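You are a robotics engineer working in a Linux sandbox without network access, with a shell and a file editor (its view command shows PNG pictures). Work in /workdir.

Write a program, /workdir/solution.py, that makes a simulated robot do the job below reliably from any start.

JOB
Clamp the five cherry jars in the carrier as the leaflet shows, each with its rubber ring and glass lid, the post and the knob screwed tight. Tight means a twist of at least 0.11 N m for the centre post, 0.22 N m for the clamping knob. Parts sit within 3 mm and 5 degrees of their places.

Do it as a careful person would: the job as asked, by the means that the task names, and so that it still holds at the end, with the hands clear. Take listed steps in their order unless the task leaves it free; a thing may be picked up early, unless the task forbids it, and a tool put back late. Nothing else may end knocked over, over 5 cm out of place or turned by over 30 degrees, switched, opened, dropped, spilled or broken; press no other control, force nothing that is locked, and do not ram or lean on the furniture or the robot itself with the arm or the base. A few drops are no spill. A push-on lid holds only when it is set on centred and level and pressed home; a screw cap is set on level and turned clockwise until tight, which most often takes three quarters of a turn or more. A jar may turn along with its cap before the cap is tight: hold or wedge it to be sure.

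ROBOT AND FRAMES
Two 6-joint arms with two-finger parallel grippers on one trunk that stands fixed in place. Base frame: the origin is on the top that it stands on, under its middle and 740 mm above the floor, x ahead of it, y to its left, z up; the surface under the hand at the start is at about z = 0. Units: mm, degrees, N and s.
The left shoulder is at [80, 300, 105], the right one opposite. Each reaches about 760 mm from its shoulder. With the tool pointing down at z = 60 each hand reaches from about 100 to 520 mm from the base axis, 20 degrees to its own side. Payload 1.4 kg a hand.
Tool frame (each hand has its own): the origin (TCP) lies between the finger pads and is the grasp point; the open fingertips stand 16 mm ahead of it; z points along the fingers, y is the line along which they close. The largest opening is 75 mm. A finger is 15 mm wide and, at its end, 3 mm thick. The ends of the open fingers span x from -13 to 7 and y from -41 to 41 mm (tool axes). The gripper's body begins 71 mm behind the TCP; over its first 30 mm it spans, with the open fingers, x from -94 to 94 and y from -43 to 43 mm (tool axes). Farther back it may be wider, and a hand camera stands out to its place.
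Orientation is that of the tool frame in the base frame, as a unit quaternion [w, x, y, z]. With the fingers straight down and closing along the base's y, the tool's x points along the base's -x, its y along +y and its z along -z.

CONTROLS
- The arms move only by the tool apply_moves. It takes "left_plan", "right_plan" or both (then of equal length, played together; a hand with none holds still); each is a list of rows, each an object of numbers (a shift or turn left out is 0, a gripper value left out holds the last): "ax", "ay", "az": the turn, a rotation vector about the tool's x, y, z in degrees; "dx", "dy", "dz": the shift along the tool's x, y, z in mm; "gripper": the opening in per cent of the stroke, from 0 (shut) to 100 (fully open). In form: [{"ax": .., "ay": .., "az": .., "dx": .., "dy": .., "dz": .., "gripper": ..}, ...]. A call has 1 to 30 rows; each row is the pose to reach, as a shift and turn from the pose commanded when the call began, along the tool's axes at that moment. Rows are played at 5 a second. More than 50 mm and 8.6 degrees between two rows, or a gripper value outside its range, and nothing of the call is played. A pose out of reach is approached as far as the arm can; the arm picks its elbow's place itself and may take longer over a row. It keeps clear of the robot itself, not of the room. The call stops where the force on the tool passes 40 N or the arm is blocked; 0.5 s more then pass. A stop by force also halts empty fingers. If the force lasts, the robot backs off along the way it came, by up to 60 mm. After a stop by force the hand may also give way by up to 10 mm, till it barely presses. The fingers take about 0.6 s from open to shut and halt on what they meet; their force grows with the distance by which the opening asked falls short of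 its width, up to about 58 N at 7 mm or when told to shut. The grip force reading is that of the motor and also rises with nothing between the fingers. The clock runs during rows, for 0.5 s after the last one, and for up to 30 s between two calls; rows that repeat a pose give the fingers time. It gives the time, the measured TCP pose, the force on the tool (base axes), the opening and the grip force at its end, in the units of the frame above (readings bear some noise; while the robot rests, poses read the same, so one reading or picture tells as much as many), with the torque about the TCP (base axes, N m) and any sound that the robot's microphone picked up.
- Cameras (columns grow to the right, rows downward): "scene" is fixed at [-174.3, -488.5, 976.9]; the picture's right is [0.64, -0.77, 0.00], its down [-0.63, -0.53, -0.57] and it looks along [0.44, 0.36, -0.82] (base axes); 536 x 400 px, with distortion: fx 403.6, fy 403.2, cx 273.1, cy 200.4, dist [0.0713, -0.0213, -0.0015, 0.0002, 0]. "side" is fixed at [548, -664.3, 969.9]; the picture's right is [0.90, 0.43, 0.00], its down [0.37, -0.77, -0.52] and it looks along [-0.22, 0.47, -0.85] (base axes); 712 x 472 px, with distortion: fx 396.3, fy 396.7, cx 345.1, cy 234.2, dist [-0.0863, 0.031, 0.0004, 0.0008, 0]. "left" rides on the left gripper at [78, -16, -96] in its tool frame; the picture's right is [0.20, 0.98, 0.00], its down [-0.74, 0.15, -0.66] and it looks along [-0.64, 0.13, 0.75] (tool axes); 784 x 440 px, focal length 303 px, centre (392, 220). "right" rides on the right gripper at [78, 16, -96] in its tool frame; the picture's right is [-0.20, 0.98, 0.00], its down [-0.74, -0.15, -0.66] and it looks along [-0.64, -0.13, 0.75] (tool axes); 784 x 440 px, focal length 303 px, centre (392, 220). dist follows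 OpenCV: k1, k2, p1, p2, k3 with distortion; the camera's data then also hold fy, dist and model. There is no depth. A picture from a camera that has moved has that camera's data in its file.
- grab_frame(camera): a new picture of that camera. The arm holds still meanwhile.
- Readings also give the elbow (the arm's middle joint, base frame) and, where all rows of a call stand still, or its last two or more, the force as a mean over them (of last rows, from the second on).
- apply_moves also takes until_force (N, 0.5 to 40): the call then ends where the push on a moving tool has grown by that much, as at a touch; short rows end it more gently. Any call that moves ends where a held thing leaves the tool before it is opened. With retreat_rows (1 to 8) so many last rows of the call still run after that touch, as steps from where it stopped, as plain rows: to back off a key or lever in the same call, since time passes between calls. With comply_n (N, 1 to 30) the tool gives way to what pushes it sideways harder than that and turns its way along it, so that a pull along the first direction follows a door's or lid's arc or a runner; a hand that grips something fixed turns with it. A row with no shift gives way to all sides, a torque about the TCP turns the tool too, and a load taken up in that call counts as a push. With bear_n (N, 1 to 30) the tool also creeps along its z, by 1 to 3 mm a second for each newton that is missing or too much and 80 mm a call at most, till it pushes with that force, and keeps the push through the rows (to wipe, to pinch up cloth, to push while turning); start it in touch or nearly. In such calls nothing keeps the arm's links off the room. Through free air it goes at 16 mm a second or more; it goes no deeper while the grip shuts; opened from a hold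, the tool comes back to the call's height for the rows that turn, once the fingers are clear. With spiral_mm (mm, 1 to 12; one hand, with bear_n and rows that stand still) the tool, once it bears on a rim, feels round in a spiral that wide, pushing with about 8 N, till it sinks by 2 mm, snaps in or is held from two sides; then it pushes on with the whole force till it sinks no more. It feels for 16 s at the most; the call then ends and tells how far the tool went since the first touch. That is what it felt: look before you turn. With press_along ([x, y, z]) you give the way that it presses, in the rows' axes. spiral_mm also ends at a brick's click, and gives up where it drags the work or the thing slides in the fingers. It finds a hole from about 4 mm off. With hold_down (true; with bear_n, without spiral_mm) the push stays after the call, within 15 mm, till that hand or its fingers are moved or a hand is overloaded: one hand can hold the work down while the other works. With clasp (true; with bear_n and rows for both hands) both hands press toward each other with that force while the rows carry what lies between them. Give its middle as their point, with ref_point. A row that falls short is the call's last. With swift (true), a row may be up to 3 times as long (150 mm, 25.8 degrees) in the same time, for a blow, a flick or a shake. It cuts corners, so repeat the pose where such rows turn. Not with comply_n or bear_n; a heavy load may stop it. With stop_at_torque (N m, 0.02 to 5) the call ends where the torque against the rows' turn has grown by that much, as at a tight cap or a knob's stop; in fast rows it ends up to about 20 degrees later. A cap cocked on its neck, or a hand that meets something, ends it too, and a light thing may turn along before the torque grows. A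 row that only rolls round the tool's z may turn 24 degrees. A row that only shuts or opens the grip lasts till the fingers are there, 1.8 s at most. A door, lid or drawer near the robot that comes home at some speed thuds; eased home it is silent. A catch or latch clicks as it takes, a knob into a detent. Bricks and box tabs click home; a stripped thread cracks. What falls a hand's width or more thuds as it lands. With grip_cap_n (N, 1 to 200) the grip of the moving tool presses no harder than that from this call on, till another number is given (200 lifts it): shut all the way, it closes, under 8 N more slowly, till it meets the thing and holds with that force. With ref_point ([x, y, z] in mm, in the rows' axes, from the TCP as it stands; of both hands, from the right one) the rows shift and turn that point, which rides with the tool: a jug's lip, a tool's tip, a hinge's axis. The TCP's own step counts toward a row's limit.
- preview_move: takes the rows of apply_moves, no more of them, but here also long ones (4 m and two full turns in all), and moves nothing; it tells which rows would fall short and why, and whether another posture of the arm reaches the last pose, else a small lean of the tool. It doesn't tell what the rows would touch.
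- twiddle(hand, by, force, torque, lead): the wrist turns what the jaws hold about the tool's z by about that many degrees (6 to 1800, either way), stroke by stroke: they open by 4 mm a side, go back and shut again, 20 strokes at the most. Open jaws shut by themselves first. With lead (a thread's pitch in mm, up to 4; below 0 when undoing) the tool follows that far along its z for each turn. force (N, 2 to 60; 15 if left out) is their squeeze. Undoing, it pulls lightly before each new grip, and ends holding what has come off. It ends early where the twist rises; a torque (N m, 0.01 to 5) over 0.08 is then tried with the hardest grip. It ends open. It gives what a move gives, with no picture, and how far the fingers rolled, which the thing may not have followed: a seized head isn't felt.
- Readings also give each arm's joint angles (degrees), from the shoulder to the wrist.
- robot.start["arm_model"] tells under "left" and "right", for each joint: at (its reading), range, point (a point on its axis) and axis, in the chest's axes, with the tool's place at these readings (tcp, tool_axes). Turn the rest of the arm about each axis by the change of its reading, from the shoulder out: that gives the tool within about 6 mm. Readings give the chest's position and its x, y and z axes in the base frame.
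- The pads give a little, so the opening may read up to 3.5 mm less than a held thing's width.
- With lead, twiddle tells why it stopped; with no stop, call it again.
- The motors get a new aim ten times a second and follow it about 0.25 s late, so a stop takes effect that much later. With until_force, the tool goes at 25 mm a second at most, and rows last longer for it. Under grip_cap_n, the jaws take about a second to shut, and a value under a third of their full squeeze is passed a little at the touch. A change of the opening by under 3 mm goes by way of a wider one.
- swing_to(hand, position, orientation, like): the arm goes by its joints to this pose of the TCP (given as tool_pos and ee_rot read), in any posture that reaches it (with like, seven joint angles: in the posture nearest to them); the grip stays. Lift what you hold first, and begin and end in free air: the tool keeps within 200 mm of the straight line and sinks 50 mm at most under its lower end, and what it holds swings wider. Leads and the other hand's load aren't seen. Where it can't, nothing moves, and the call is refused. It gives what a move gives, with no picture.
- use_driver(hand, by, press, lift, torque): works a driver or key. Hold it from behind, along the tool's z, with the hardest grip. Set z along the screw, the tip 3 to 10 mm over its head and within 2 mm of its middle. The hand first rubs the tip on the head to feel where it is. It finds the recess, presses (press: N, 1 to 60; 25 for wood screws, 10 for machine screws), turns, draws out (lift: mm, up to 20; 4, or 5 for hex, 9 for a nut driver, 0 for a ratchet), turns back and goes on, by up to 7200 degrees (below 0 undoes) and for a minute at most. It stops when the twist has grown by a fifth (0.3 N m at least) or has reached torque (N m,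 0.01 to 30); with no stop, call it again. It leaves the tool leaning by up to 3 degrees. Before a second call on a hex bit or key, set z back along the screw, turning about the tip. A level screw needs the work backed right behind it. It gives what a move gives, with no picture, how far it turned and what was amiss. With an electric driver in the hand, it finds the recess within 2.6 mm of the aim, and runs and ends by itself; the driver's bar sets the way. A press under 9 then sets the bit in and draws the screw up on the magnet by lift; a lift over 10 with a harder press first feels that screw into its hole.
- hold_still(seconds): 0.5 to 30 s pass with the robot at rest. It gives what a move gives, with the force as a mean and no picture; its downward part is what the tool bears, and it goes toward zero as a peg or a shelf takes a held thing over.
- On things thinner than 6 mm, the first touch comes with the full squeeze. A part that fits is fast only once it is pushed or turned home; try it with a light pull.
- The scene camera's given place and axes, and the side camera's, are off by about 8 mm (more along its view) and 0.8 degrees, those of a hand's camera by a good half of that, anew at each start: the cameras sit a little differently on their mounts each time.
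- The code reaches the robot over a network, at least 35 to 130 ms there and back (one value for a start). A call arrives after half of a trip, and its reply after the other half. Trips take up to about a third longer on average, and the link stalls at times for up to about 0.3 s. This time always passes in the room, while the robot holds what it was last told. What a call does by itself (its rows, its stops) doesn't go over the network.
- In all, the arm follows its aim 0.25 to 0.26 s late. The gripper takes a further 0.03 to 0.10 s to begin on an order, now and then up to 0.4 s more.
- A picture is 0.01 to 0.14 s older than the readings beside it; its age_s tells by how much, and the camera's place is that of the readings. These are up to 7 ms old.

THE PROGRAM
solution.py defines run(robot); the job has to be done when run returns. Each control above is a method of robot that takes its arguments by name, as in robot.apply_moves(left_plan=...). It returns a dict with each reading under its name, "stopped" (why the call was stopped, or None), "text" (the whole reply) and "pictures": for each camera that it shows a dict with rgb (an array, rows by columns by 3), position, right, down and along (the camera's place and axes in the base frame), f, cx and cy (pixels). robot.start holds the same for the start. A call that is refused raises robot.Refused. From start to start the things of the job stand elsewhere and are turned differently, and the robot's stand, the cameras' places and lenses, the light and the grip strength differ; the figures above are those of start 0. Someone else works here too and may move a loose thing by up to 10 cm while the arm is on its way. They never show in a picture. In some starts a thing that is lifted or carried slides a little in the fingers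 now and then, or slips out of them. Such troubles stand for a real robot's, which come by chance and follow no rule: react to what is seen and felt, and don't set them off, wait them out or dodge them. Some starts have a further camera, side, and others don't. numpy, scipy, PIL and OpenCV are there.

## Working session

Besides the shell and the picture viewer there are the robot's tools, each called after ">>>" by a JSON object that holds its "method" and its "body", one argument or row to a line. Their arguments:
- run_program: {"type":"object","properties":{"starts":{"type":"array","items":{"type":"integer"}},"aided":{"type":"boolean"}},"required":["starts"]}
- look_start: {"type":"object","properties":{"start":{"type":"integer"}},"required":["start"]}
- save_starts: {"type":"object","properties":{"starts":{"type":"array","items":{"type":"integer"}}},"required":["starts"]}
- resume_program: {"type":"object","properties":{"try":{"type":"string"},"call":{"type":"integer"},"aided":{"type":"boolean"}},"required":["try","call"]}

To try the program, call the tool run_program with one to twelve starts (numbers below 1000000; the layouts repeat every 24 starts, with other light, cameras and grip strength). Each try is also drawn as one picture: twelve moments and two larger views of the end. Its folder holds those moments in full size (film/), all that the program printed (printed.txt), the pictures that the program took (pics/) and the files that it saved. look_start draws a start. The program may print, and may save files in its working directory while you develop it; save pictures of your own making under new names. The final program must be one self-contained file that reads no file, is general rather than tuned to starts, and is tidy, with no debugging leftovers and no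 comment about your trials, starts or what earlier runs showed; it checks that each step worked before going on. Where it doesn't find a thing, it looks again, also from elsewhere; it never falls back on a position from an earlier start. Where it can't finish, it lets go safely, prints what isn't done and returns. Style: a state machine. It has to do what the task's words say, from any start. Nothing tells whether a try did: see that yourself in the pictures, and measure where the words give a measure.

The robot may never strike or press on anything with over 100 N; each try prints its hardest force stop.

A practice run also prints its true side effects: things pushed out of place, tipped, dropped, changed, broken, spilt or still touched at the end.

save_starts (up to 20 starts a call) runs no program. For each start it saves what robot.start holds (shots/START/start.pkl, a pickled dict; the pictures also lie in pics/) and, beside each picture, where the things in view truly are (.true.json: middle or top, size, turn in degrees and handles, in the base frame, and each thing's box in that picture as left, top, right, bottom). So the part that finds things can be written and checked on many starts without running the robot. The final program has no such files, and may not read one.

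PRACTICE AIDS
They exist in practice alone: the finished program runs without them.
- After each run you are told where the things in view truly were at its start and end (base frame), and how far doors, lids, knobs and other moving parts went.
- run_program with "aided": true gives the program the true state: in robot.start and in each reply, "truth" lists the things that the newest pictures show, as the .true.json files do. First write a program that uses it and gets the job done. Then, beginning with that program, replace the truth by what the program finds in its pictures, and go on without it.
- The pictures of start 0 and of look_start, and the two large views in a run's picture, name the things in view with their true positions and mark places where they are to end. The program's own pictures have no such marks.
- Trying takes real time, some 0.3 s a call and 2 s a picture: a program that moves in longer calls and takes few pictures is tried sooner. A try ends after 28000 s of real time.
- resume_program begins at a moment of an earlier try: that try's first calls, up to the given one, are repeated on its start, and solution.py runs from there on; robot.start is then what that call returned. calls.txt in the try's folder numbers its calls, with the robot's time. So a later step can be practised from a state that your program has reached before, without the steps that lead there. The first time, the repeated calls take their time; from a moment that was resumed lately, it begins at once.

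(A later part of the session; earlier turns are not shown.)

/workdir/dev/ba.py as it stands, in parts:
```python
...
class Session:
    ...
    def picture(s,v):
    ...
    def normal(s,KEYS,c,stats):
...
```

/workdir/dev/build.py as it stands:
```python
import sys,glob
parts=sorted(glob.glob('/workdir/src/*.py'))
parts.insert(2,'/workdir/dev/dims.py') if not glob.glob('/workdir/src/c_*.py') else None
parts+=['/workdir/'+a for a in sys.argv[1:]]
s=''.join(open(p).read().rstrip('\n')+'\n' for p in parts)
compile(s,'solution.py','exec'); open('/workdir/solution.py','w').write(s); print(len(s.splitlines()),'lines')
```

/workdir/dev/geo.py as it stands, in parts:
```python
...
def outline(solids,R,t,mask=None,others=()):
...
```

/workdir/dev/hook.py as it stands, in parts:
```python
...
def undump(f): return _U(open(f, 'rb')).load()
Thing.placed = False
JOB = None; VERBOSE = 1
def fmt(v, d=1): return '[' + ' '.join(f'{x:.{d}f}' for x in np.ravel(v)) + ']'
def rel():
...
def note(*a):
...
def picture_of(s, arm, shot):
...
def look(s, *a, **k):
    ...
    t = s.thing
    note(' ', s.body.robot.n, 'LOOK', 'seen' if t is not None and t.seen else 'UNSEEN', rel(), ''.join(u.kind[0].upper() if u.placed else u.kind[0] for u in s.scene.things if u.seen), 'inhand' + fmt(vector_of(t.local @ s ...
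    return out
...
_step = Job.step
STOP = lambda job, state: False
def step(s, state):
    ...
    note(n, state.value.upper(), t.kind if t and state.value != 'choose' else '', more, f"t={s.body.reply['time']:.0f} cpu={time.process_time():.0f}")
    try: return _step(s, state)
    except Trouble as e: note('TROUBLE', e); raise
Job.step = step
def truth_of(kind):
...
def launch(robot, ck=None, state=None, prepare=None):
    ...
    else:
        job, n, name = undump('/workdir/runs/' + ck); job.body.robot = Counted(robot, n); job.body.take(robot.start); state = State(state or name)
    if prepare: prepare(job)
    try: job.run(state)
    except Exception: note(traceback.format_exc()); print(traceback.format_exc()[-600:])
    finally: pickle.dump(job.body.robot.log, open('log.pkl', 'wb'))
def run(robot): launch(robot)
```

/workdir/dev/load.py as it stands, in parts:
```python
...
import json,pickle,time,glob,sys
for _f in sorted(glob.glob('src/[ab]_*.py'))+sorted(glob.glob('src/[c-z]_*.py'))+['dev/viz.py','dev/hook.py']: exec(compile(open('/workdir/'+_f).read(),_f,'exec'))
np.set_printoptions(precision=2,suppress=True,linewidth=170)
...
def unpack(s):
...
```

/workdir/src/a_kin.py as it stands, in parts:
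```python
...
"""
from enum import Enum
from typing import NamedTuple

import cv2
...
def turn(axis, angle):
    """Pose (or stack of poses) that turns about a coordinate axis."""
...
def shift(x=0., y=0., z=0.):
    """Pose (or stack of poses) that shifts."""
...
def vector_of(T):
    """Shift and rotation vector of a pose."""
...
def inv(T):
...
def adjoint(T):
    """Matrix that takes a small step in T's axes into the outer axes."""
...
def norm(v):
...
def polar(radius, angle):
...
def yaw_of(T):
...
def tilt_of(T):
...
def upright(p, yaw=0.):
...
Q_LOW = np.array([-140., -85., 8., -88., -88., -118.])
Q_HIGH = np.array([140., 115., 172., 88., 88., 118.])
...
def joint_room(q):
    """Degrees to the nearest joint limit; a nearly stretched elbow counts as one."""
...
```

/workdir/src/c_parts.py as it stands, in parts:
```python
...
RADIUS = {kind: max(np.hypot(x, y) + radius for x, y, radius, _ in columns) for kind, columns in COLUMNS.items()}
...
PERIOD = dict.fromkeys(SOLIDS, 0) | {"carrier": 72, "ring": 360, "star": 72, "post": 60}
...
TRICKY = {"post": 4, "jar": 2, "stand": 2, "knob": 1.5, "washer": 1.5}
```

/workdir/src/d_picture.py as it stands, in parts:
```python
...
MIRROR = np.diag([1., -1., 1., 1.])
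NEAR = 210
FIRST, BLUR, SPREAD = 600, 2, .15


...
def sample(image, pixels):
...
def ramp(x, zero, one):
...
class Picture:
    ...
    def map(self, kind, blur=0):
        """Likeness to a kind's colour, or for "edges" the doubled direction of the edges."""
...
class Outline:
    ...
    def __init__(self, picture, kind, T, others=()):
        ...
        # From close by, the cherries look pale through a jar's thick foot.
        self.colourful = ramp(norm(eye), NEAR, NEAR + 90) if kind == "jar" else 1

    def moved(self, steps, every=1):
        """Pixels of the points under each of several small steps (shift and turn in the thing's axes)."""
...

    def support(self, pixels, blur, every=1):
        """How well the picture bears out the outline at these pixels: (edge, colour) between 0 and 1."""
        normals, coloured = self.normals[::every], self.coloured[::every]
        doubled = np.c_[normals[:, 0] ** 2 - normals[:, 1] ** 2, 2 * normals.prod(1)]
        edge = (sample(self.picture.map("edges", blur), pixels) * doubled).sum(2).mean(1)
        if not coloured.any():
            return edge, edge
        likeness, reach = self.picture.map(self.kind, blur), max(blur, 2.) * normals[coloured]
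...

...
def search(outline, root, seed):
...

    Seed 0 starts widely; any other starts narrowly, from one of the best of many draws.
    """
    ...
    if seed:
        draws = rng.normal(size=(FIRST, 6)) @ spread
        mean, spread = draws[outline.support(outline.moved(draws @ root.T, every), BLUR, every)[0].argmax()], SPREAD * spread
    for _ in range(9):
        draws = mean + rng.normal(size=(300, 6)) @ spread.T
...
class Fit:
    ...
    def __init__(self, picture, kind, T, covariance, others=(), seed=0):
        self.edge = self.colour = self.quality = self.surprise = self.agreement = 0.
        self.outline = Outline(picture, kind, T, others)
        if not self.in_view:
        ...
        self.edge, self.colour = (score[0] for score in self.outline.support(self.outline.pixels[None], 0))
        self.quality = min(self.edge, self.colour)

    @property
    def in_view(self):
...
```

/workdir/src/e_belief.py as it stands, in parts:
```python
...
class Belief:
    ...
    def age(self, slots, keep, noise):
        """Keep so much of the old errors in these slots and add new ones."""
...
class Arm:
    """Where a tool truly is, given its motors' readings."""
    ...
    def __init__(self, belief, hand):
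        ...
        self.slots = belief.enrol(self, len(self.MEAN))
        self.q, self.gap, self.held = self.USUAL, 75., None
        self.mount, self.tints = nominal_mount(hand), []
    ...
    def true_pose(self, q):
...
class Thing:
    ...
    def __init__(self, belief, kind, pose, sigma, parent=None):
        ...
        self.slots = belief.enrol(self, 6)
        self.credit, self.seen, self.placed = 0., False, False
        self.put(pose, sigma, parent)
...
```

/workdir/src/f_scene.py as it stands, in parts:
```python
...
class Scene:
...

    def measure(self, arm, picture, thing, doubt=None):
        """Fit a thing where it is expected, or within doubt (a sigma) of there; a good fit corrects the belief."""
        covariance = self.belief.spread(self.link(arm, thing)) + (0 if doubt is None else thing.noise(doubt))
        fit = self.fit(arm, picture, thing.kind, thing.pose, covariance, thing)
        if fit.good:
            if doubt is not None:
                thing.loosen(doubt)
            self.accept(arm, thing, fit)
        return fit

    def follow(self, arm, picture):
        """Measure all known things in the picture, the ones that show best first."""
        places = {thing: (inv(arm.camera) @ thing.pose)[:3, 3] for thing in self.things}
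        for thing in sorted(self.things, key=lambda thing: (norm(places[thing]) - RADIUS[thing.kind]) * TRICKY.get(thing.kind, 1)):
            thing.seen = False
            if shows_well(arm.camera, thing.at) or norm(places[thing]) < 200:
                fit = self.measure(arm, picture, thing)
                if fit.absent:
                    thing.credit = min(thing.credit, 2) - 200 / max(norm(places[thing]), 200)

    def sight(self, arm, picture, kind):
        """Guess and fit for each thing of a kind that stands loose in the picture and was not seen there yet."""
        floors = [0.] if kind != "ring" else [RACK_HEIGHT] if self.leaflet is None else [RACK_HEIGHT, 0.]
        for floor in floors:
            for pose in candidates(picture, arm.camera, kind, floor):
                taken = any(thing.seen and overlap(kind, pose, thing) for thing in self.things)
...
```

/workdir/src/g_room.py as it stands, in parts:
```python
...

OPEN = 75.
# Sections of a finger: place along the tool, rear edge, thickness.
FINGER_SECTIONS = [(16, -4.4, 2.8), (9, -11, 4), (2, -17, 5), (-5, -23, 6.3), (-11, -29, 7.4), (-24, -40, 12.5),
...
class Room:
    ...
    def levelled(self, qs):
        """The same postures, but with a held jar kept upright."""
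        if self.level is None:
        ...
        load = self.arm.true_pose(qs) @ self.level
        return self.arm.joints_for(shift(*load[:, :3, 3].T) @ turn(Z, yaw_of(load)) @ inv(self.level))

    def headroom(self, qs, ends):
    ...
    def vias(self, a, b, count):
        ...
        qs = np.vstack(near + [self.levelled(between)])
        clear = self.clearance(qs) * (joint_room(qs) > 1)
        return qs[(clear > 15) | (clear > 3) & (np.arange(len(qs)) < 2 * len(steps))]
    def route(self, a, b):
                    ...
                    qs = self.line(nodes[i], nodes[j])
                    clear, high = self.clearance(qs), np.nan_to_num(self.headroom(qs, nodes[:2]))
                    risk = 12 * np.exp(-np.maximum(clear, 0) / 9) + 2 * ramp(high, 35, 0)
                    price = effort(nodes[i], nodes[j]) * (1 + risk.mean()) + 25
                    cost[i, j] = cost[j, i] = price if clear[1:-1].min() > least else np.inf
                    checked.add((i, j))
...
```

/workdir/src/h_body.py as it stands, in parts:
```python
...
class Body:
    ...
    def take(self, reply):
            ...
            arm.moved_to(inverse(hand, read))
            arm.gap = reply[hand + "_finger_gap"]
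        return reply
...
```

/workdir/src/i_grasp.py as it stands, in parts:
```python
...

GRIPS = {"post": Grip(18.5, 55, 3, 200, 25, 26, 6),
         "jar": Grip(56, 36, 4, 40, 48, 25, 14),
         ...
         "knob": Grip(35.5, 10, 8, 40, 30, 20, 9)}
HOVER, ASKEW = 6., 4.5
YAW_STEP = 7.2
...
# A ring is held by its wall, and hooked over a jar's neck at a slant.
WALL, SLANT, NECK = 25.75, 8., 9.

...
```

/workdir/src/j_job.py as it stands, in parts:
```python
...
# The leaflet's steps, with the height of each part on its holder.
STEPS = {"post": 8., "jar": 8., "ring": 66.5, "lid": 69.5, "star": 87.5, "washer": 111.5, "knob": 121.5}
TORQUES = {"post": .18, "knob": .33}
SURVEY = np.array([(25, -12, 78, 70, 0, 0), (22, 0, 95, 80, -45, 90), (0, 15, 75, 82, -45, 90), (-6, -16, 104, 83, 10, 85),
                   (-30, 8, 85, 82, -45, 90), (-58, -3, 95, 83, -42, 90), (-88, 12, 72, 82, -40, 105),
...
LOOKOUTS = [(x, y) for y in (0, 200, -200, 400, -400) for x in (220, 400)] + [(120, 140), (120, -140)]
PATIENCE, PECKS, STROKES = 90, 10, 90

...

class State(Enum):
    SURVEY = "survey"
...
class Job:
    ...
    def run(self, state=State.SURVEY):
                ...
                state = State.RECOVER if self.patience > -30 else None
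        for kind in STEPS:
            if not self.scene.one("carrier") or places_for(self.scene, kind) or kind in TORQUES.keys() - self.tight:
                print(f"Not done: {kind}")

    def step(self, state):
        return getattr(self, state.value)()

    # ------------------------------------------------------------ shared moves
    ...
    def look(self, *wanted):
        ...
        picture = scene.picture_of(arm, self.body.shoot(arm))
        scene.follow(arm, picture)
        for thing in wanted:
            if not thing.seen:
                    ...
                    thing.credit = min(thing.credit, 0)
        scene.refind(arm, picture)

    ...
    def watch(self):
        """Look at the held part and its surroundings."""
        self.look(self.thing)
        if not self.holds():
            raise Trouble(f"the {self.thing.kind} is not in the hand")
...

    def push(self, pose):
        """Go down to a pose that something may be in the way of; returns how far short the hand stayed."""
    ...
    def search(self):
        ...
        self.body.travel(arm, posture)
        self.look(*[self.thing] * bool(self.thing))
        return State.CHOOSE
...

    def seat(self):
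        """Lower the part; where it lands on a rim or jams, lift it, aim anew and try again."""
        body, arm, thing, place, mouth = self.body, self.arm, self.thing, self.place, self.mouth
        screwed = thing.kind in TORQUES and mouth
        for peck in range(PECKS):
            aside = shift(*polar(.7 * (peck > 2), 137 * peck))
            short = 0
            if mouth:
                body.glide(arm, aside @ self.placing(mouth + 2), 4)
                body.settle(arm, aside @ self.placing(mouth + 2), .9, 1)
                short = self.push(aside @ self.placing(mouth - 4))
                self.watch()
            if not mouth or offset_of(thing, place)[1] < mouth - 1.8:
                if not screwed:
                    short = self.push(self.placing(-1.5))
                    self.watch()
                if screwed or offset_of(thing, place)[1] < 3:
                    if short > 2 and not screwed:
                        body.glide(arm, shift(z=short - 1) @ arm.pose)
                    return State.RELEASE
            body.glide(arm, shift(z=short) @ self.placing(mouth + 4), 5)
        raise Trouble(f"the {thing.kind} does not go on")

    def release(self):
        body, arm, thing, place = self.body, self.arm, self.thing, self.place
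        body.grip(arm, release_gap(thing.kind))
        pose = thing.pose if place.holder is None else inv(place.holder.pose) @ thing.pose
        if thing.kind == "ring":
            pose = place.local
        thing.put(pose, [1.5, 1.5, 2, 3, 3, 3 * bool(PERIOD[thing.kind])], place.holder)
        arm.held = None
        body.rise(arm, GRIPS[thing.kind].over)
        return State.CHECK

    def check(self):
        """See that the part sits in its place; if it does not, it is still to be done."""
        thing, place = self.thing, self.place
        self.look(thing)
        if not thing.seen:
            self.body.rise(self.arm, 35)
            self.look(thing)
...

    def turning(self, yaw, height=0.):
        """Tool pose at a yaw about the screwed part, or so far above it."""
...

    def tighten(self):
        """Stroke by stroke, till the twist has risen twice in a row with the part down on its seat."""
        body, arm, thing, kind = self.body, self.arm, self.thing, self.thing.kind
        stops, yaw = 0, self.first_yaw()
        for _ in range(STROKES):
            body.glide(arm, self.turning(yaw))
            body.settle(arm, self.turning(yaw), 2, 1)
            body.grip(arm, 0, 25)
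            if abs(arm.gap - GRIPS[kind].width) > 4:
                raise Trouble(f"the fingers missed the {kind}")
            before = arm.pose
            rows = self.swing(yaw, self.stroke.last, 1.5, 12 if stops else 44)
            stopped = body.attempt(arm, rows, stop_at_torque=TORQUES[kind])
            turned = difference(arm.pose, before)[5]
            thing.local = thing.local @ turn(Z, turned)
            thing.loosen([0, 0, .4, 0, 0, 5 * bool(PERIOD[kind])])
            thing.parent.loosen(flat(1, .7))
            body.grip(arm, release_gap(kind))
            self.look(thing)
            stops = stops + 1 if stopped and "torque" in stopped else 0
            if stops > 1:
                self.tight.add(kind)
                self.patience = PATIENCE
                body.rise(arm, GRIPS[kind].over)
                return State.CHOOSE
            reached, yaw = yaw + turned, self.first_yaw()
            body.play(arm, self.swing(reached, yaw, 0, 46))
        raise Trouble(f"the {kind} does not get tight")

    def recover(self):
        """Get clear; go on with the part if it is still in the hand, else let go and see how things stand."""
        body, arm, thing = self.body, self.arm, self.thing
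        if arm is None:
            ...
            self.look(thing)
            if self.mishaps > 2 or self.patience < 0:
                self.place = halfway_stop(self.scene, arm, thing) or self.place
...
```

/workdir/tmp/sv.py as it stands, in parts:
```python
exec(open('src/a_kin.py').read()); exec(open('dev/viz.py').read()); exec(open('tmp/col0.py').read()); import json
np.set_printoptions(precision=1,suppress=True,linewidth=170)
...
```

```bash
cd /workdir && cp -r src tmp/src_before_020 && python - <<'EOF'
import re
def sub(f, a, b, n=1):
    s=open(f).read(); assert s.count(a)>=1, (f,a); assert n!=1 or s.count(a)==1,(f,a,s.count(a)); open(f,'w').write(s.replace(a,b))
f='src/d_picture.py'
sub(f,"NEAR = 210\nFIRST, BLUR, SPREAD = 600, 2, .15\n","")
sub(f,'ramp(norm(eye), NEAR, NEAR + 90)','ramp(norm(eye), 210, 300)')
sub(f,"from one of the best of many draws.","from the best of many draws.")
sub(f,"""        draws = rng.normal(size=(FIRST, 6)) @ spread
        mean, spread = draws[outline.support(outline.moved(draws @ root.T, every), BLUR, every)[0].argmax()], SPREAD * spread
""","""        draws = rng.normal(size=(3000, 6)) @ spread
        edge = outline.edge_support(outline.moved(draws @ root.T, every), 1, every)
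        mean, spread = draws[edge.argmax()], .08 * spread
""")
sub(f,'''    def support(self, pixels, blur, every=1):
        """How well the picture bears out the outline at these pixels: (edge, colour) between 0 and 1."""
        normals, coloured = self.normals[::every], self.coloured[::every]
        doubled = np.c_[normals[:, 0] ** 2 - normals[:, 1] ** 2, 2 * normals.prod(1)]
        edge = (sample(self.picture.map("edges", blur), pixels) * doubled).sum(2).mean(1)
        if not coloured.any():
''','''    def edge_support(self, pixels, blur, every):
        normals = self.normals[::every]
        doubled = np.c_[normals[:, 0] ** 2 - normals[:, 1] ** 2, 2 * normals.prod(1)]
        return (sample(self.picture.map("edges", blur), pixels) * doubled).sum(2).mean(1)

    def support(self, pixels, blur, every=1):
        """How well the picture bears out the outline at these pixels: (edge, colour) between 0 and 1."""
        normals, coloured = self.normals[::every], self.coloured[::every]
        edge = self.edge_support(pixels, blur, every)
        if not coloured.any():
''')
sub(f,"""        self.edge = self.colour = self.quality = self.surprise = self.agreement = 0.
""","""        self.edge = self.colour = self.surprise = self.agreement = 0.
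""")
sub(f,"""        self.quality = min(self.edge, self.colour)

""","""        self.colour = max(self.colour, .15 * (1 - self.outline.colourful))

    @property
    def quality(self):
        return min(self.edge, self.colour)

    @property
    def score(self):
        return self.edge + self.agreement - .01 * self.surprise ** 2 if self.in_view else 0.

""")
f='src/e_belief.py'
sub(f,"self.q, self.gap, self.held = self.USUAL, 75., None","self.q, self.gap, self.bears, self.held = self.USUAL, 75., 0., None")
sub(f,"self.credit, self.seen, self.placed = 0., False, False","self.credit = 0.\n        self.seen = self.strayed = self.placed = False")
f='src/f_scene.py'
s=open(f).read()
a=s.index("    def measure(self"); b=s.index("    def sight(self")
s=s[:a]+'''    def measure(self, arm, picture, thing, doubt=None):
        """Fit a thing where it is expected, or within doubt (a covariance) of there if that fits clearly better."""
        covariance = self.belief.spread(self.link(arm, thing))
        fit = self.fit(arm, picture, thing.kind, thing.pose, covariance, thing)
        if doubt is not None and fit.in_view:
            rivals = [self.fit(arm, picture, thing.kind, thing.pose, covariance + doubt, thing, seed) for seed in range(8)]
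            rival = max(rivals, key=lambda rival: rival.score * rival.good)
            if rival.good and rival.score > fit.score + .22:
                self.belief.age(thing.slots, 1, doubt)
                fit, thing.strayed = rival, True
        if fit.good:
            self.accept(arm, thing, fit)
        elif fit.absent:
            near = 200 / max(norm(fit.outline.T[:3, 3]), 200)
            thing.credit = min(thing.credit, 2 if doubt is None else 1) - near

    def follow(self, arm, picture, doubts={}):
        """Measure all known things in the picture, the ones that show best first."""
        distance = {thing: norm(thing.at - arm.camera[:3, 3]) for thing in self.things}
        for thing in sorted(self.things, key=lambda thing: (distance[thing] - RADIUS[thing.kind]) * TRICKY.get(thing.kind, 1)):
            thing.seen = thing.strayed = False
            if shows_well(arm.camera, thing.at) or distance[thing] < 200:
                self.measure(arm, picture, thing, doubts.get(thing))

'''+s[b:]
open(f,'w').write(s)
f='src/g_room.py'
sub(f,'''but with a held jar kept upright."""''','''but with a held jar as upright as the joints allow."""''')
sub(f,'''        return self.arm.joints_for(shift(*load[:, :3, 3].T) @ turn(Z, yaw_of(load)) @ inv(self.level))
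''','''        level = self.arm.joints_for(shift(*load[:, :3, 3].T) @ turn(Z, yaw_of(load)) @ inv(self.level))
        return np.clip(np.where(np.isfinite(level).all(1, keepdims=True), level, qs), Q_LOW + 1.5, Q_HIGH - 1.5)

    def slant(self, qs):
        """Tilt of a held jar."""
        return np.zeros(len(qs)) if self.level is None else tilt_of(self.arm.true_pose(qs) @ self.level)
''')
sub(f,"clear = self.clearance(qs) * (joint_room(qs) > 1)","clear = self.clearance(qs) * (joint_room(qs) > 1) * (self.slant(qs) < SPILLING)")
sub(f,'''                    clear, high = self.clearance(qs), np.nan_to_num(self.headroom(qs, nodes[:2]))
                    risk = 12 * np.exp(-np.maximum(clear, 0) / 9) + 2 * ramp(high, 35, 0)
''','''                    clear, high, slant = self.clearance(qs), self.headroom(qs, nodes[:2]), self.slant(qs)
                    risk = 12 * np.exp(-np.maximum(clear, 0) / 9) + 2 * ramp(high, 35, 0) + (slant / 8) ** 2
''')
sub(f,"price if clear[1:-1].min() > least else np.inf","price if clear[1:-1].min() > least and slant[1:-1].max() < SPILLING else np.inf")
sub(f,"OPEN = 75.\n","OPEN, SPILLING = 75., 22.\n")
f='src/h_body.py'
sub(f,'arm.gap = reply[hand + "_finger_gap"]','arm.gap, arm.bears = reply[hand + "_finger_gap"], reply[hand + "_force"][2]')
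f='src/i_grasp.py'
s=open(f).read()
a=s.index('GRIPS = {"post"'); b=s.index("HOVER, ASKEW")
s=s[:a]+'''GRIPS = {"post": Grip(18.5, 55, 3, 200, 25, 26, 8.7),
         "jar": Grip(56, 36, 4, 40, 48, 25, 14),
         "ring": Grip(5.5, .2, 14.5, 10, 25, 20, 8),
         "lid": Grip(56.6, 2.5, 11, 25, 28, 20, 7),
         "star": Grip(27, 8, 8, 40, 32, 20, 37.4),
         "washer": Grip(24, 2, 11.5, 25, 28, 20, 18),
         "knob": Grip(35.5, 10, 8, 40, 30, 20, 8.2)}
'''+s[b:]
s=s.replace("WALL, SLANT, NECK = 25.75, 8., 9.","WALL, SLANT, NECK = 25.75, 8., 10.")
open(f,'w').write(s)
EOF
cat tmp/r1.py; cat tmp/p2.py
```

```text
exec(open('dev/load.py').read())
job,n,_=undump('runs/019_start27/ck0306_carry.pkl'); sc=job.scene; arm=job.arm; t=job.thing; place=job.place
print(arm.hand,arm.q,t.at,place.pose[:3,3],[ (u.kind,fmt(u.at,0),round(tilt_of(u.pose))) for u in sc.all('jar')])
turns=turns_of('jar'); table=place_merits(sc,arm,t,place,turn(Z,turns)@inv(t.local)); print(table.round(1))
job.turn=turns[table.argmax()]; g=job.highest(job.placing,20,40); print(g)
room=Room(sc,arm); print(room.clearance([arm.q,g]))
for c in (30,120): print(len(room.vias(arm.q,g,c)))
qs=room.line(arm.q,g); print(room.clearance(qs).round())
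print(tilt_of(t.local@DOWN))
exec(open('dev/load.py').read())
for f in sorted(glob.glob('tmp/scene*.pkl'))[int(sys.argv[1])::2]:
    sc=undump(f); out=[]; t0=time.time()
    for a in sc.arms.values(): a.q=PARKED[a.hand]
    if sc.one("stand") and not sc.one("post"): sc.add("post", shift(z=7), [.7, .7, .5, 1, 1, 17], sc.one("stand")).credit = 1
    for i in range(60):
        kind=next((k for k in STEPS if places_for(sc,k)),None)
        if not kind: break
        things=[t for t in sc.all(kind) if not t.placed]
        if not things:
            pl=places_for(sc,kind)[0]; t=sc.add(kind,pl.local,[1]*6,pl.holder); t.placed=True; out.append(kind+':none'); continue
        p=plan_for(sc,things,places_for(sc,kind))
        if p is None:
            out.append(kind.upper()+':FAIL'); pl=places_for(sc,kind)[0]; things[0].put(pl.local,[1]*6,pl.holder); things[0].placed=True; continue
        out.append(f"{kind[0]}{p.arm.hand[0].upper()}{np.degrees(np.arccos(-p.grasp[2,2])):.0f}{'>' if p.place.holder is None else ''}({p.merit*10:.0f})")
        p.thing.put(p.place.local,[1]*6,p.place.holder); p.thing.placed=p.place.holder is not None
    print(int(f[-6:-4])%24,fmt(sc.one('carrier').at[:2],0),f'{time.time()-t0:.0f}s',' '.join(out),flush=True)
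```

```bash
cd /workdir && python - <<'EOF'
def sub(f, a, b, n=1):
    s=open(f).read(); assert s.count(a)>=1, (f,a); assert n!=1 or s.count(a)==1,(f,a,s.count(a)); open(f,'w').write(s.replace(a,b))
def between(f,a,b,new):
    s=open(f).read(); i=s.index(a); j=s.index(b,i); open(f,'w').write(s[:i]+new+s[j:])
sub('src/f_scene.py','''            near = 200 / max(norm(fit.outline.T[:3, 3]), 200)
            thing.credit = min(thing.credit, 2 if doubt is None else 1) - near
''','''            thing.credit = min(thing.credit, 2 if doubt is None else 0) - 200 / max(norm(fit.outline.T[:3, 3]), 200)
''')
f='src/j_job.py'
between(f,'STEPS = {','SURVEY = np','''STEPS = {"post": 6.3, "jar": 8., "ring": 65.5, "lid": 67.5, "star": 88.6, "washer": 112.4, "knob": 122.4}
# For the screwed parts: the twist to reach, and the height above their places under which the thread has begun.
TORQUES, THREADS = {"post": .18, "knob": .33}, {"post": 7.2, "knob": 7.6}
''')
sub(f,'PATIENCE, PECKS, STROKES = 90, 10, 90','PATIENCE, PECKS, TURNS = 90, 6, 10')
sub(f,'''class State(Enum):''','''def sits(thing, place):
    """Whether a part is in its place, or for a screwed part on its thread."""
    limits = [3, 3 + THREADS.get(thing.kind, 0), 5, 4.5]
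    return thing.parent is place.holder and thing.credit > .5 and (np.abs(offset_of(thing, place)) < limits).all()


def doubt_of(thing):
    """Covariance of a step that a thing may have made unnoticed."""
    kind, yaw = thing.kind, 10 * bool(PERIOD[thing.kind])
    if isinstance(thing.parent, Arm):
        pads = adjoint(inv(thing.local) @ shift(z=GRIPS[kind].depth))
        sigma = [1.5, .4, 1.5, 1, 2 if kind == "knob" else 5, 4 if kind == "ring" else 1]
        return pads @ np.diag(np.square(sigma)) @ pads.T + np.diag([0, 0, 3. ** 2, 0, 0, 0])
    if thing.parent is None:
        return thing.noise(np.add(flat(7, yaw), [0, 0, 2, 3, 3, 0] if kind == "ring" else 0))
    return thing.noise([0, 0, 1, 0, 0, yaw] if thing.placed else [2.5, 2.5, 3, 6, 6, yaw])


class State(Enum):''')
between(f,'        scene.follow(arm, picture)\n        for thing in wanted','        scene.refind','''        scene.follow(arm, picture, {thing: doubt_of(thing) for thing in wanted if thing})
''')
sub(f,'''        """Look at the held part and its surroundings."""
        self.look(self.thing)
''','''        """Look at the held part and at the carrier."""
        self.look(self.thing, self.scene.one("carrier"))
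''')
between(f,'    def push(self, pose):','    @property\n    def mouth','''    def lower(self, poses):
        """Go down by stages while nothing is in the way; returns how far short of the last one the hand stayed."""
        arm, bore, short = self.arm, self.arm.bears, 0
        for stage, pose in enumerate(poses):
            pose = shift(z=pose[2, 3] - arm.pose[2, 3] + short) @ arm.pose if stage else pose
            self.body.glide(arm, pose, 4)
            short += arm.pose[2, 3] - pose[2, 3]
            if short + (arm.bears - bore) / 2 > 3.5:
                break
        return max(short, 0)

''')
sub(f,'''        for kind in STEPS:
            places = places_for(scene, kind)
            if places:
''','''        for kind in STEPS:
            for thing, place in product(scene.all(kind), places_for(scene, kind)):
                if sits(thing, place):
                    thing.placed, self.patience, self.searches = True, PATIENCE, 0
            places = places_for(scene, kind)
            if places:
''')
sub(f,"self.look(*[self.thing] * bool(self.thing))","self.look(self.thing)")
between(f,'    def seat(self):','    def turning(self','''    def seat(self):
        """Lower the part; where it lands on a rim or jams, lift it, aim anew and try again."""
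        body, arm, thing, place, mouth = self.body, self.arm, self.thing, self.place, self.mouth
        screwed = mouth and thing.kind in THREADS
        heights = [mouth - 4] if screwed else np.linspace(mouth - 3.5, -1.5, 1 + int(max(mouth + 2, 0) / 4.5))
        for peck in range(PECKS):
            aside = shift(*polar(.7 * (peck > 1), 137 * peck))
            body.glide(arm, aside @ self.placing(mouth + 2), 4)
            body.settle(arm, aside @ self.placing(mouth + 2), .9, 1)
            short = self.lower(aside @ self.placing(np.array(heights)))
            self.watch()
            sideways, above, tilt, _ = offset_of(thing, place)
            if screwed:
                down = above + max(sideways - 1, 0) < THREADS[thing.kind] + .1 * peck
            else:
                down = above < min(mouth / 2 or 8, 6) and (sideways < 3 or not mouth)
            if down and tilt < 4 and not thing.strayed:
                if short > 2 and not screwed:
                    body.glide(arm, shift(z=short - 1) @ arm.pose)
                return State.RELEASE
            body.glide(arm, shift(z=short + max(mouth + 4 - above, 3)) @ arm.pose, 5)
            self.watch()
        raise Trouble(f"the {thing.kind} does not go on")

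    def release(self):
        body, arm, thing, place = self.body, self.arm, self.thing, self.place
        body.grip(arm, release_gap(thing.kind))
        local, yaw_sigma = inv(place.pose) @ thing.pose, 3 * bool(PERIOD[thing.kind])
        if place.holder is None:
            at, sigma = [*local[:2, 3], 0], flat(2, yaw_sigma)
        elif thing.kind in THREADS:
            at, sigma = [0, 0, local[2, 3]], [.1, .1, 1, .2, .2, yaw_sigma]
        else:
            at, sigma = [0, 0, 0], [.6, .6, .4, .2, .2, yaw_sigma]
        thing.put(place.local @ upright(at, yaw_of(local)), sigma, place.holder)
        arm.held = None
        body.rise(arm, GRIPS[thing.kind].over)
        return State.CHECK

    def check(self):
        """See where the part has come to rest."""
        self.look(self.thing)
        if not self.thing.seen:
            self.body.rise(self.arm, 35)
            self.look(self.thing)
        return State.CHOOSE

''')
between(f,'    def tighten(self):','    def recover(self','''    def tighten(self):
        """Stroke by stroke, till the twist rises again at once in a fresh grip."""
        body, arm, thing, kind = self.body, self.arm, self.thing, self.thing.kind
        risen, yaw, total = False, self.first_yaw(), 0
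        while total < 360 * TURNS:
            body.glide(arm, self.turning(yaw))
            body.settle(arm, self.turning(yaw), 2, 1)
            body.grip(arm, 0, 40)
            if abs(arm.gap - GRIPS[kind].width) > 4:
                raise Trouble(f"the fingers missed the {kind}")
            before = yaw_of(arm.pose @ inv(self.stroke.grasp))
            rows = self.swing(yaw, self.stroke.last, 1.5, 12 if risen else 40)
            stopped = body.attempt(arm, rows, stop_at_torque=TORQUES[kind])
            turned = (before - yaw_of(arm.pose @ inv(self.stroke.grasp)) + 30) % 360 - 30
            total += max(turned, 45)
            thing.local = thing.local @ turn(Z, -turned)
            thing.loosen([0, 0, .4, 0, 0, 5 * bool(PERIOD[kind])])
            thing.parent.loosen(flat(1, .7))
            body.grip(arm, release_gap(kind))
            self.look(thing, thing.parent)
            again, risen = risen and turned < 25, "torque" in (stopped or "")
            if risen and again and thing.local[2, 3] < STEPS[kind] + 3:
                self.tight.add(kind)
                self.patience = PATIENCE
                body.rise(arm, GRIPS[kind].over)
                return State.CHOOSE
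            reached, yaw = yaw - turned, self.first_yaw()
            body.play(arm, self.swing(reached, yaw, 0, 40))
        self.patience -= 30
        raise Trouble(f"the {kind} does not get tight")

''')
sub(f,"if self.mishaps > 2 or self.patience < 0:","if self.mishaps > 1 or self.patience < 0:")
sub('src/a_kin.py','from enum import Enum\n','from enum import Enum\nfrom itertools import product\n')
EOF
grep -n "def lower" -A12 src/j_job.py; timeout 200 python tmp/r1.py
```

```text
132:    def lower(self, poses):
133-        """Go down by stages while nothing is in the way; returns how far short of the last one the hand stayed."""
134-        arm, bore, short = self.arm, self.arm.bears, 0
135-        for stage, pose in enumerate(poses):
136-            pose = shift(z=pose[2, 3] - arm.pose[2, 3] + short) @ arm.pose if stage else pose
137-            self.body.glide(arm, pose, 4)
138-            short += arm.pose[2, 3] - pose[2, 3]
139-            if short + (arm.bears - bore) / 2 > 3.5:
140-                break
141-        return max(short, 0)
142-
143-    @property
144-    def mouth(self):
right [ 55.13  49.46  49.4   72.37 -18.59 104.28] [285.44 164.46  25.71] [173.38 -37.74   7.95] [('jar', '[285 164 26]', 1), ('jar', '[185 -163 8]', 0), ('jar', '[135 -105 9]', 0), ('jar', '[249 -55 8]', 0), ('jar', '[282 354 0]', 0)]
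[0.  0.  0.2 0.3 0.4 0.5 0.6 0.7 0.7 0.3 0.  0.  0.  0.  0.  0.  0.  0.  0.  0.  0.  0.  0.  0.  0.  0.  0.  0.  0.  0.  0.  0.  0.  0.  0.  0.  0.  0.  0.  0.  0.  0.
 0.  0.  0.  0.  0.  0.  0.  0. ]
[ 81.09  23.16  87.47  82.48  13.31 -40.6 ]
[25.16 19.69]
16
25
[25. 25. 24. 24. 23. 23. 22. 21. 18. 15. 12. 10.  7.  4.  2.  0. -1. -2. -2. -2. -1.  1.  2.  5.  8. 11. 12.  9.  1.  5. 10. 15. 20. 22. 23. 20.]
20.57096870288251
```

```bash
cd /workdir && python - <<'EOF'
def sub(f, a, b, n=1):
    s=open(f).read(); assert s.count(a)>=1, (f,a); assert n!=1 or s.count(a)==1,(f,a,s.count(a)); open(f,'w').write(s.replace(a,b))
def between(f,a,b,new):
    s=open(f).read(); i=s.index(a); j=s.index(b,i); open(f,'w').write(s[:i]+new+s[j:])
f='src/j_job.py'
between(f,'    def lower(self, poses):','    @property\n    def mouth','''    def lower(self, aim, heights):
        """Go down by stages to these heights over aim, till something is in the way; returns how far short the hand stayed."""
        arm, bore = self.arm, self.arm.bears
        for stage, height in enumerate(heights):
            self.body.glide(arm, shift(z=height - heights[stage - 1]) @ arm.pose if stage else shift(z=height) @ aim, 4)
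            short = arm.pose[2, 3] - aim[2, 3] - height
            if short + (arm.bears - bore) / 2 > 3.5:
                break
        return max(short, 0)

''')
sub(f,"np.linspace(mouth - 3.5, -1.5, 1 + int(max(mouth + 2, 0) / 4.5))","np.linspace(-1.5, mouth - 3.5, 1 + int((mouth + 2) / 4.5))[::-1]")
sub(f,"self.lower(aside @ self.placing(np.array(heights)))","self.lower(aside @ self.placing(), heights)")
f='dev/hook.py'
sub(f,"Thing.placed = False\n","Thing.placed = Thing.strayed = False; Arm.bears = 0.\n")
sub(f,"'seen' if t is not None and t.seen else 'UNSEEN', rel(),","'seen' if t is not None and t.seen else 'UNSEEN', *['STRAYED-' + u.kind for u in s.scene.things if u.strayed], rel(),")
sub(f,"""    try: return _step(s, state)
""","""    try:
        out = _step(s, state)
        if state.value == 'check' and s.place.holder is not None: note('OFFSET', t.seen, fmt(offset_of(t, s.place)), truth_of(t.kind if t.kind != 'jar' else 'cherry'))
        return out
""")
sub(f,"STOP = lambda job, state: False","STOP = lambda job, state: job.body.robot.n > getattr(job, 'n0', 0) + 1250")
sub(f,"    if prepare: prepare(job)\n","    job.n0 = job.body.robot.n\n    if prepare: prepare(job)\n")
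EOF
cat >> tmp/r1.py <<'EOF'
t0=time.time(); qs=room.route(arm.q,g); print(time.time()-t0, None if qs is None else (room.clearance(qs).round(), room.slant(qs).round()))
EOF
timeout 200 python tmp/r1.py | tail -8
cat > tmp/h3.py <<'EOF'
exec(open('dev/load.py').read())
# replay looks of run 019 with the new measure; report strays
run,lo,hi=sys.argv[1],int(sys.argv[2]),int(sys.argv[3]); t0=time.time(); cnt=0
for f in sorted(glob.glob(f'runs/{run}/look*.pkl')):
    n=int(f[-8:-4])
    if not lo<=n<=hi: continue
    sc,h,s,tag=undump(f)[:4]; arm=sc.arms[h]; kind=tag.split()[-1]
    if kind not in GRIPS: continue
    t=arm.held or min(sc.all(kind),key=lambda t:norm(t.at-arm.pose[:3,3]))
    want=[t]+([sc.one('carrier')] if arm.held else [])
    before={u:u.local for u in want}
    pic=sc.picture_of(arm,unpack(s)); sc.follow(arm,pic,{u:doubt_of(u) for u in want}); cnt+=1
    for u in want:
        if u.strayed or (not u.seen and u is t): print(n,tag,u.kind,'STRAY' if u.strayed else 'UNSEEN',fmt(vector_of(inv(before[u])@u.local)),round(u.credit,1))
print(cnt,(time.time()-t0)/cnt)
EOF
(timeout 500 python tmp/h3.py 019_start33 44 184; timeout 500 python tmp/h3.py 019_start33 713 1000) > tmp/o1.txt 2>&1 & timeout 550 python tmp/h3.py 019_start33 1000 1360 > tmp/o2.txt 2>&1; wait; cat tmp/o1.txt tmp/o2.txt
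```

```text
[25.16 19.69]
16
25
[25. 25. 24. 24. 23. 23. 22. 21. 18. 15. 12. 10.  7.  4.  2.  0. -1. -2. -2. -2. -1.  1.  2.  5.  8. 11. 12.  9.  1.  5. 10. 15. 20. 22. 23. 20.]
20.57096870288251
0.8716254234313965 (array([25., 29., 32., 35., 37., 40., 43., 45., 48., 50., 52., 54., 56., 58., 58., 58., 58., 58., 58., 58., 58., 58., 58., 58., 58., 57., 54., 52., 51., 48., 42., 38.,
       33., 30., 26., 22., 19., 16., 13., 12., 10., 11., 12., 14., 16., 19., 23., 28., 26., 23., 20., 20., 20., 20.]), array([1., 0., 0., 0., 0., 0., 0., 0., 0., 0., 0., 0., 0., 0., 0., 0., 0., 0., 0., 0., 0., 0., 0., 1., 0., 0., 0., 0., 0., 0., 0., 0., 0., 0., 1., 3., 4., 5., 6., 6.,
       7., 7., 7., 6., 6., 5., 4., 3., 2., 1., 0., 0., 0., 0.]))
42 0.6571278799147833
715 approach jar jar UNSEEN [0.1 0.0 0.0 0.0 0.0 0.0] 2.6
769 approach jar jar UNSEEN [0.0 0.0 0.0 0.0 -0.0 -0.0] 4
771 approach jar jar STRAY [1.0 -1.5 -0.0 0.0 -0.0 -0.0] 4
850 approach ring ring STRAY [-1.0 0.2 -0.3 0.1 0.3 0.1] 4
862 carry ring carrier STRAY [-1.7 -1.1 0.0 0.0 -0.0 0.2] 4
873 approach ring ring STRAY [-3.7 -0.9 -1.0 3.3 -1.1 -40.4] 4
876 approach ring ring STRAY [1.0 -0.7 0.3 0.1 -0.6 -0.2] 4
922 approach ring ring STRAY [1.2 0.7 1.7 -0.7 0.7 0.2] 4
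946 approach lid lid STRAY [-0.4 -1.0 -0.0 -0.0 0.0 -0.0] 4
972 approach lid lid UNSEEN [0.0 0.0 -0.0 -0.0 -0.0 -0.0] 4
120 0.7172325372695922
1054 approach lid lid UNSEEN [-0.0 0.0 0.0 0.0 0.0 -0.0] 4
1075 seat lid lid STRAY [0.4 0.9 -0.4 4.9 -1.9 -0.0] 4
1108 seat star star STRAY [-0.0 0.0 -0.1 0.0 0.2 0.5] 4
1112 seat star star STRAY [-0.1 0.0 0.0 0.0 0.2 0.5] 4
1114 seat star star STRAY [-0.0 0.0 -0.1 0.2 0.2 0.9] 4
1119 seat star star STRAY [-0.1 0.1 0.0 0.2 0.3 0.9] 4
1121 seat star star STRAY [-0.2 0.1 -0.1 0.3 0.5 1.2] 4
1135 seat star star STRAY [-0.1 0.1 -0.1 0.1 0.3 0.4] 4
1142 seat star star STRAY [-0.1 0.1 -0.1 0.2 0.3 0.8] 4
1147 seat star star STRAY [-0.2 0.1 -0.0 0.2 0.4 0.8] 4
1149 seat star star STRAY [-0.1 0.1 -0.1 0.3 0.5 1.0] 4
1154 seat star star STRAY [-0.3 0.2 0.1 0.3 0.5 1.0] 4
1159 seat star star STRAY [-0.3 0.2 0.1 0.3 0.5 1.0] 4
1161 seat star star STRAY [0.0 0.1 -0.1 0.2 0.1 1.1] 4
1164 recover star star STRAY [-0.1 0.1 0.1 0.3 0.2 1.1] 4
1165 carry star star STRAY [-0.1 0.2 0.1 0.3 0.2 1.1] 4
1167 carry star star STRAY [-0.1 0.2 0.1 0.3 0.1 1.1] 4
1169 carry star star STRAY [-0.1 0.2 0.0 0.3 0.1 1.1] 4
1173 seat star star STRAY [-0.1 0.2 0.0 0.3 0.1 1.1] 4
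1175 seat star star STRAY [0.1 0.1 -0.1 0.3 -0.1 1.2] 4
1180 seat star star STRAY [-0.0 0.2 -0.0 0.2 0.1 1.2] 4
1182 seat star star STRAY [0.0 0.1 -0.1 0.2 0.2 1.3] 4
1186 seat star star STRAY [-0.1 0.2 0.0 0.2 0.2 1.3] 4
1188 seat star star STRAY [0.0 0.1 -0.1 0.2 0.2 1.3] 4
1193 seat star star STRAY [-0.1 0.2 0.0 0.2 0.2 1.3] 4
126 0.7064850822327629
```

```bash
cd /workdir && python - <<'EOF'
def sub(f, a, b, n=1):
    s=open(f).read(); assert s.count(a)>=1, (f,a); assert n!=1 or s.count(a)==1,(f,a,s.count(a)); open(f,'w').write(s.replace(a,b))
sub('src/f_scene.py',"fit, thing.strayed = rival, True","fit, thing.strayed = rival, norm(rival.step * [1, 1, 1, .6, .6, 0]) > 1.5")
sub('dev/hook.py',"def run(robot): launch(robot)","""_print = print; _count = [0]
def print(*a, **k):
    if 'file' in k or __name__ == '__main__': return _print(*a, **k)
    _count[0] += 1
    if _count[0] < 8 or 'Not done' in str(a[0]): _print(*a, **k)
def run(robot): launch(robot)""")
EOF
python dev/build.py dev/hook.py; df -h /workdir | tail -1; du -sh runs/019_start33
```

```text
2094 lines
/dev/vda        252G  5.1G   77G   7% /
980M	runs/019_start33
```

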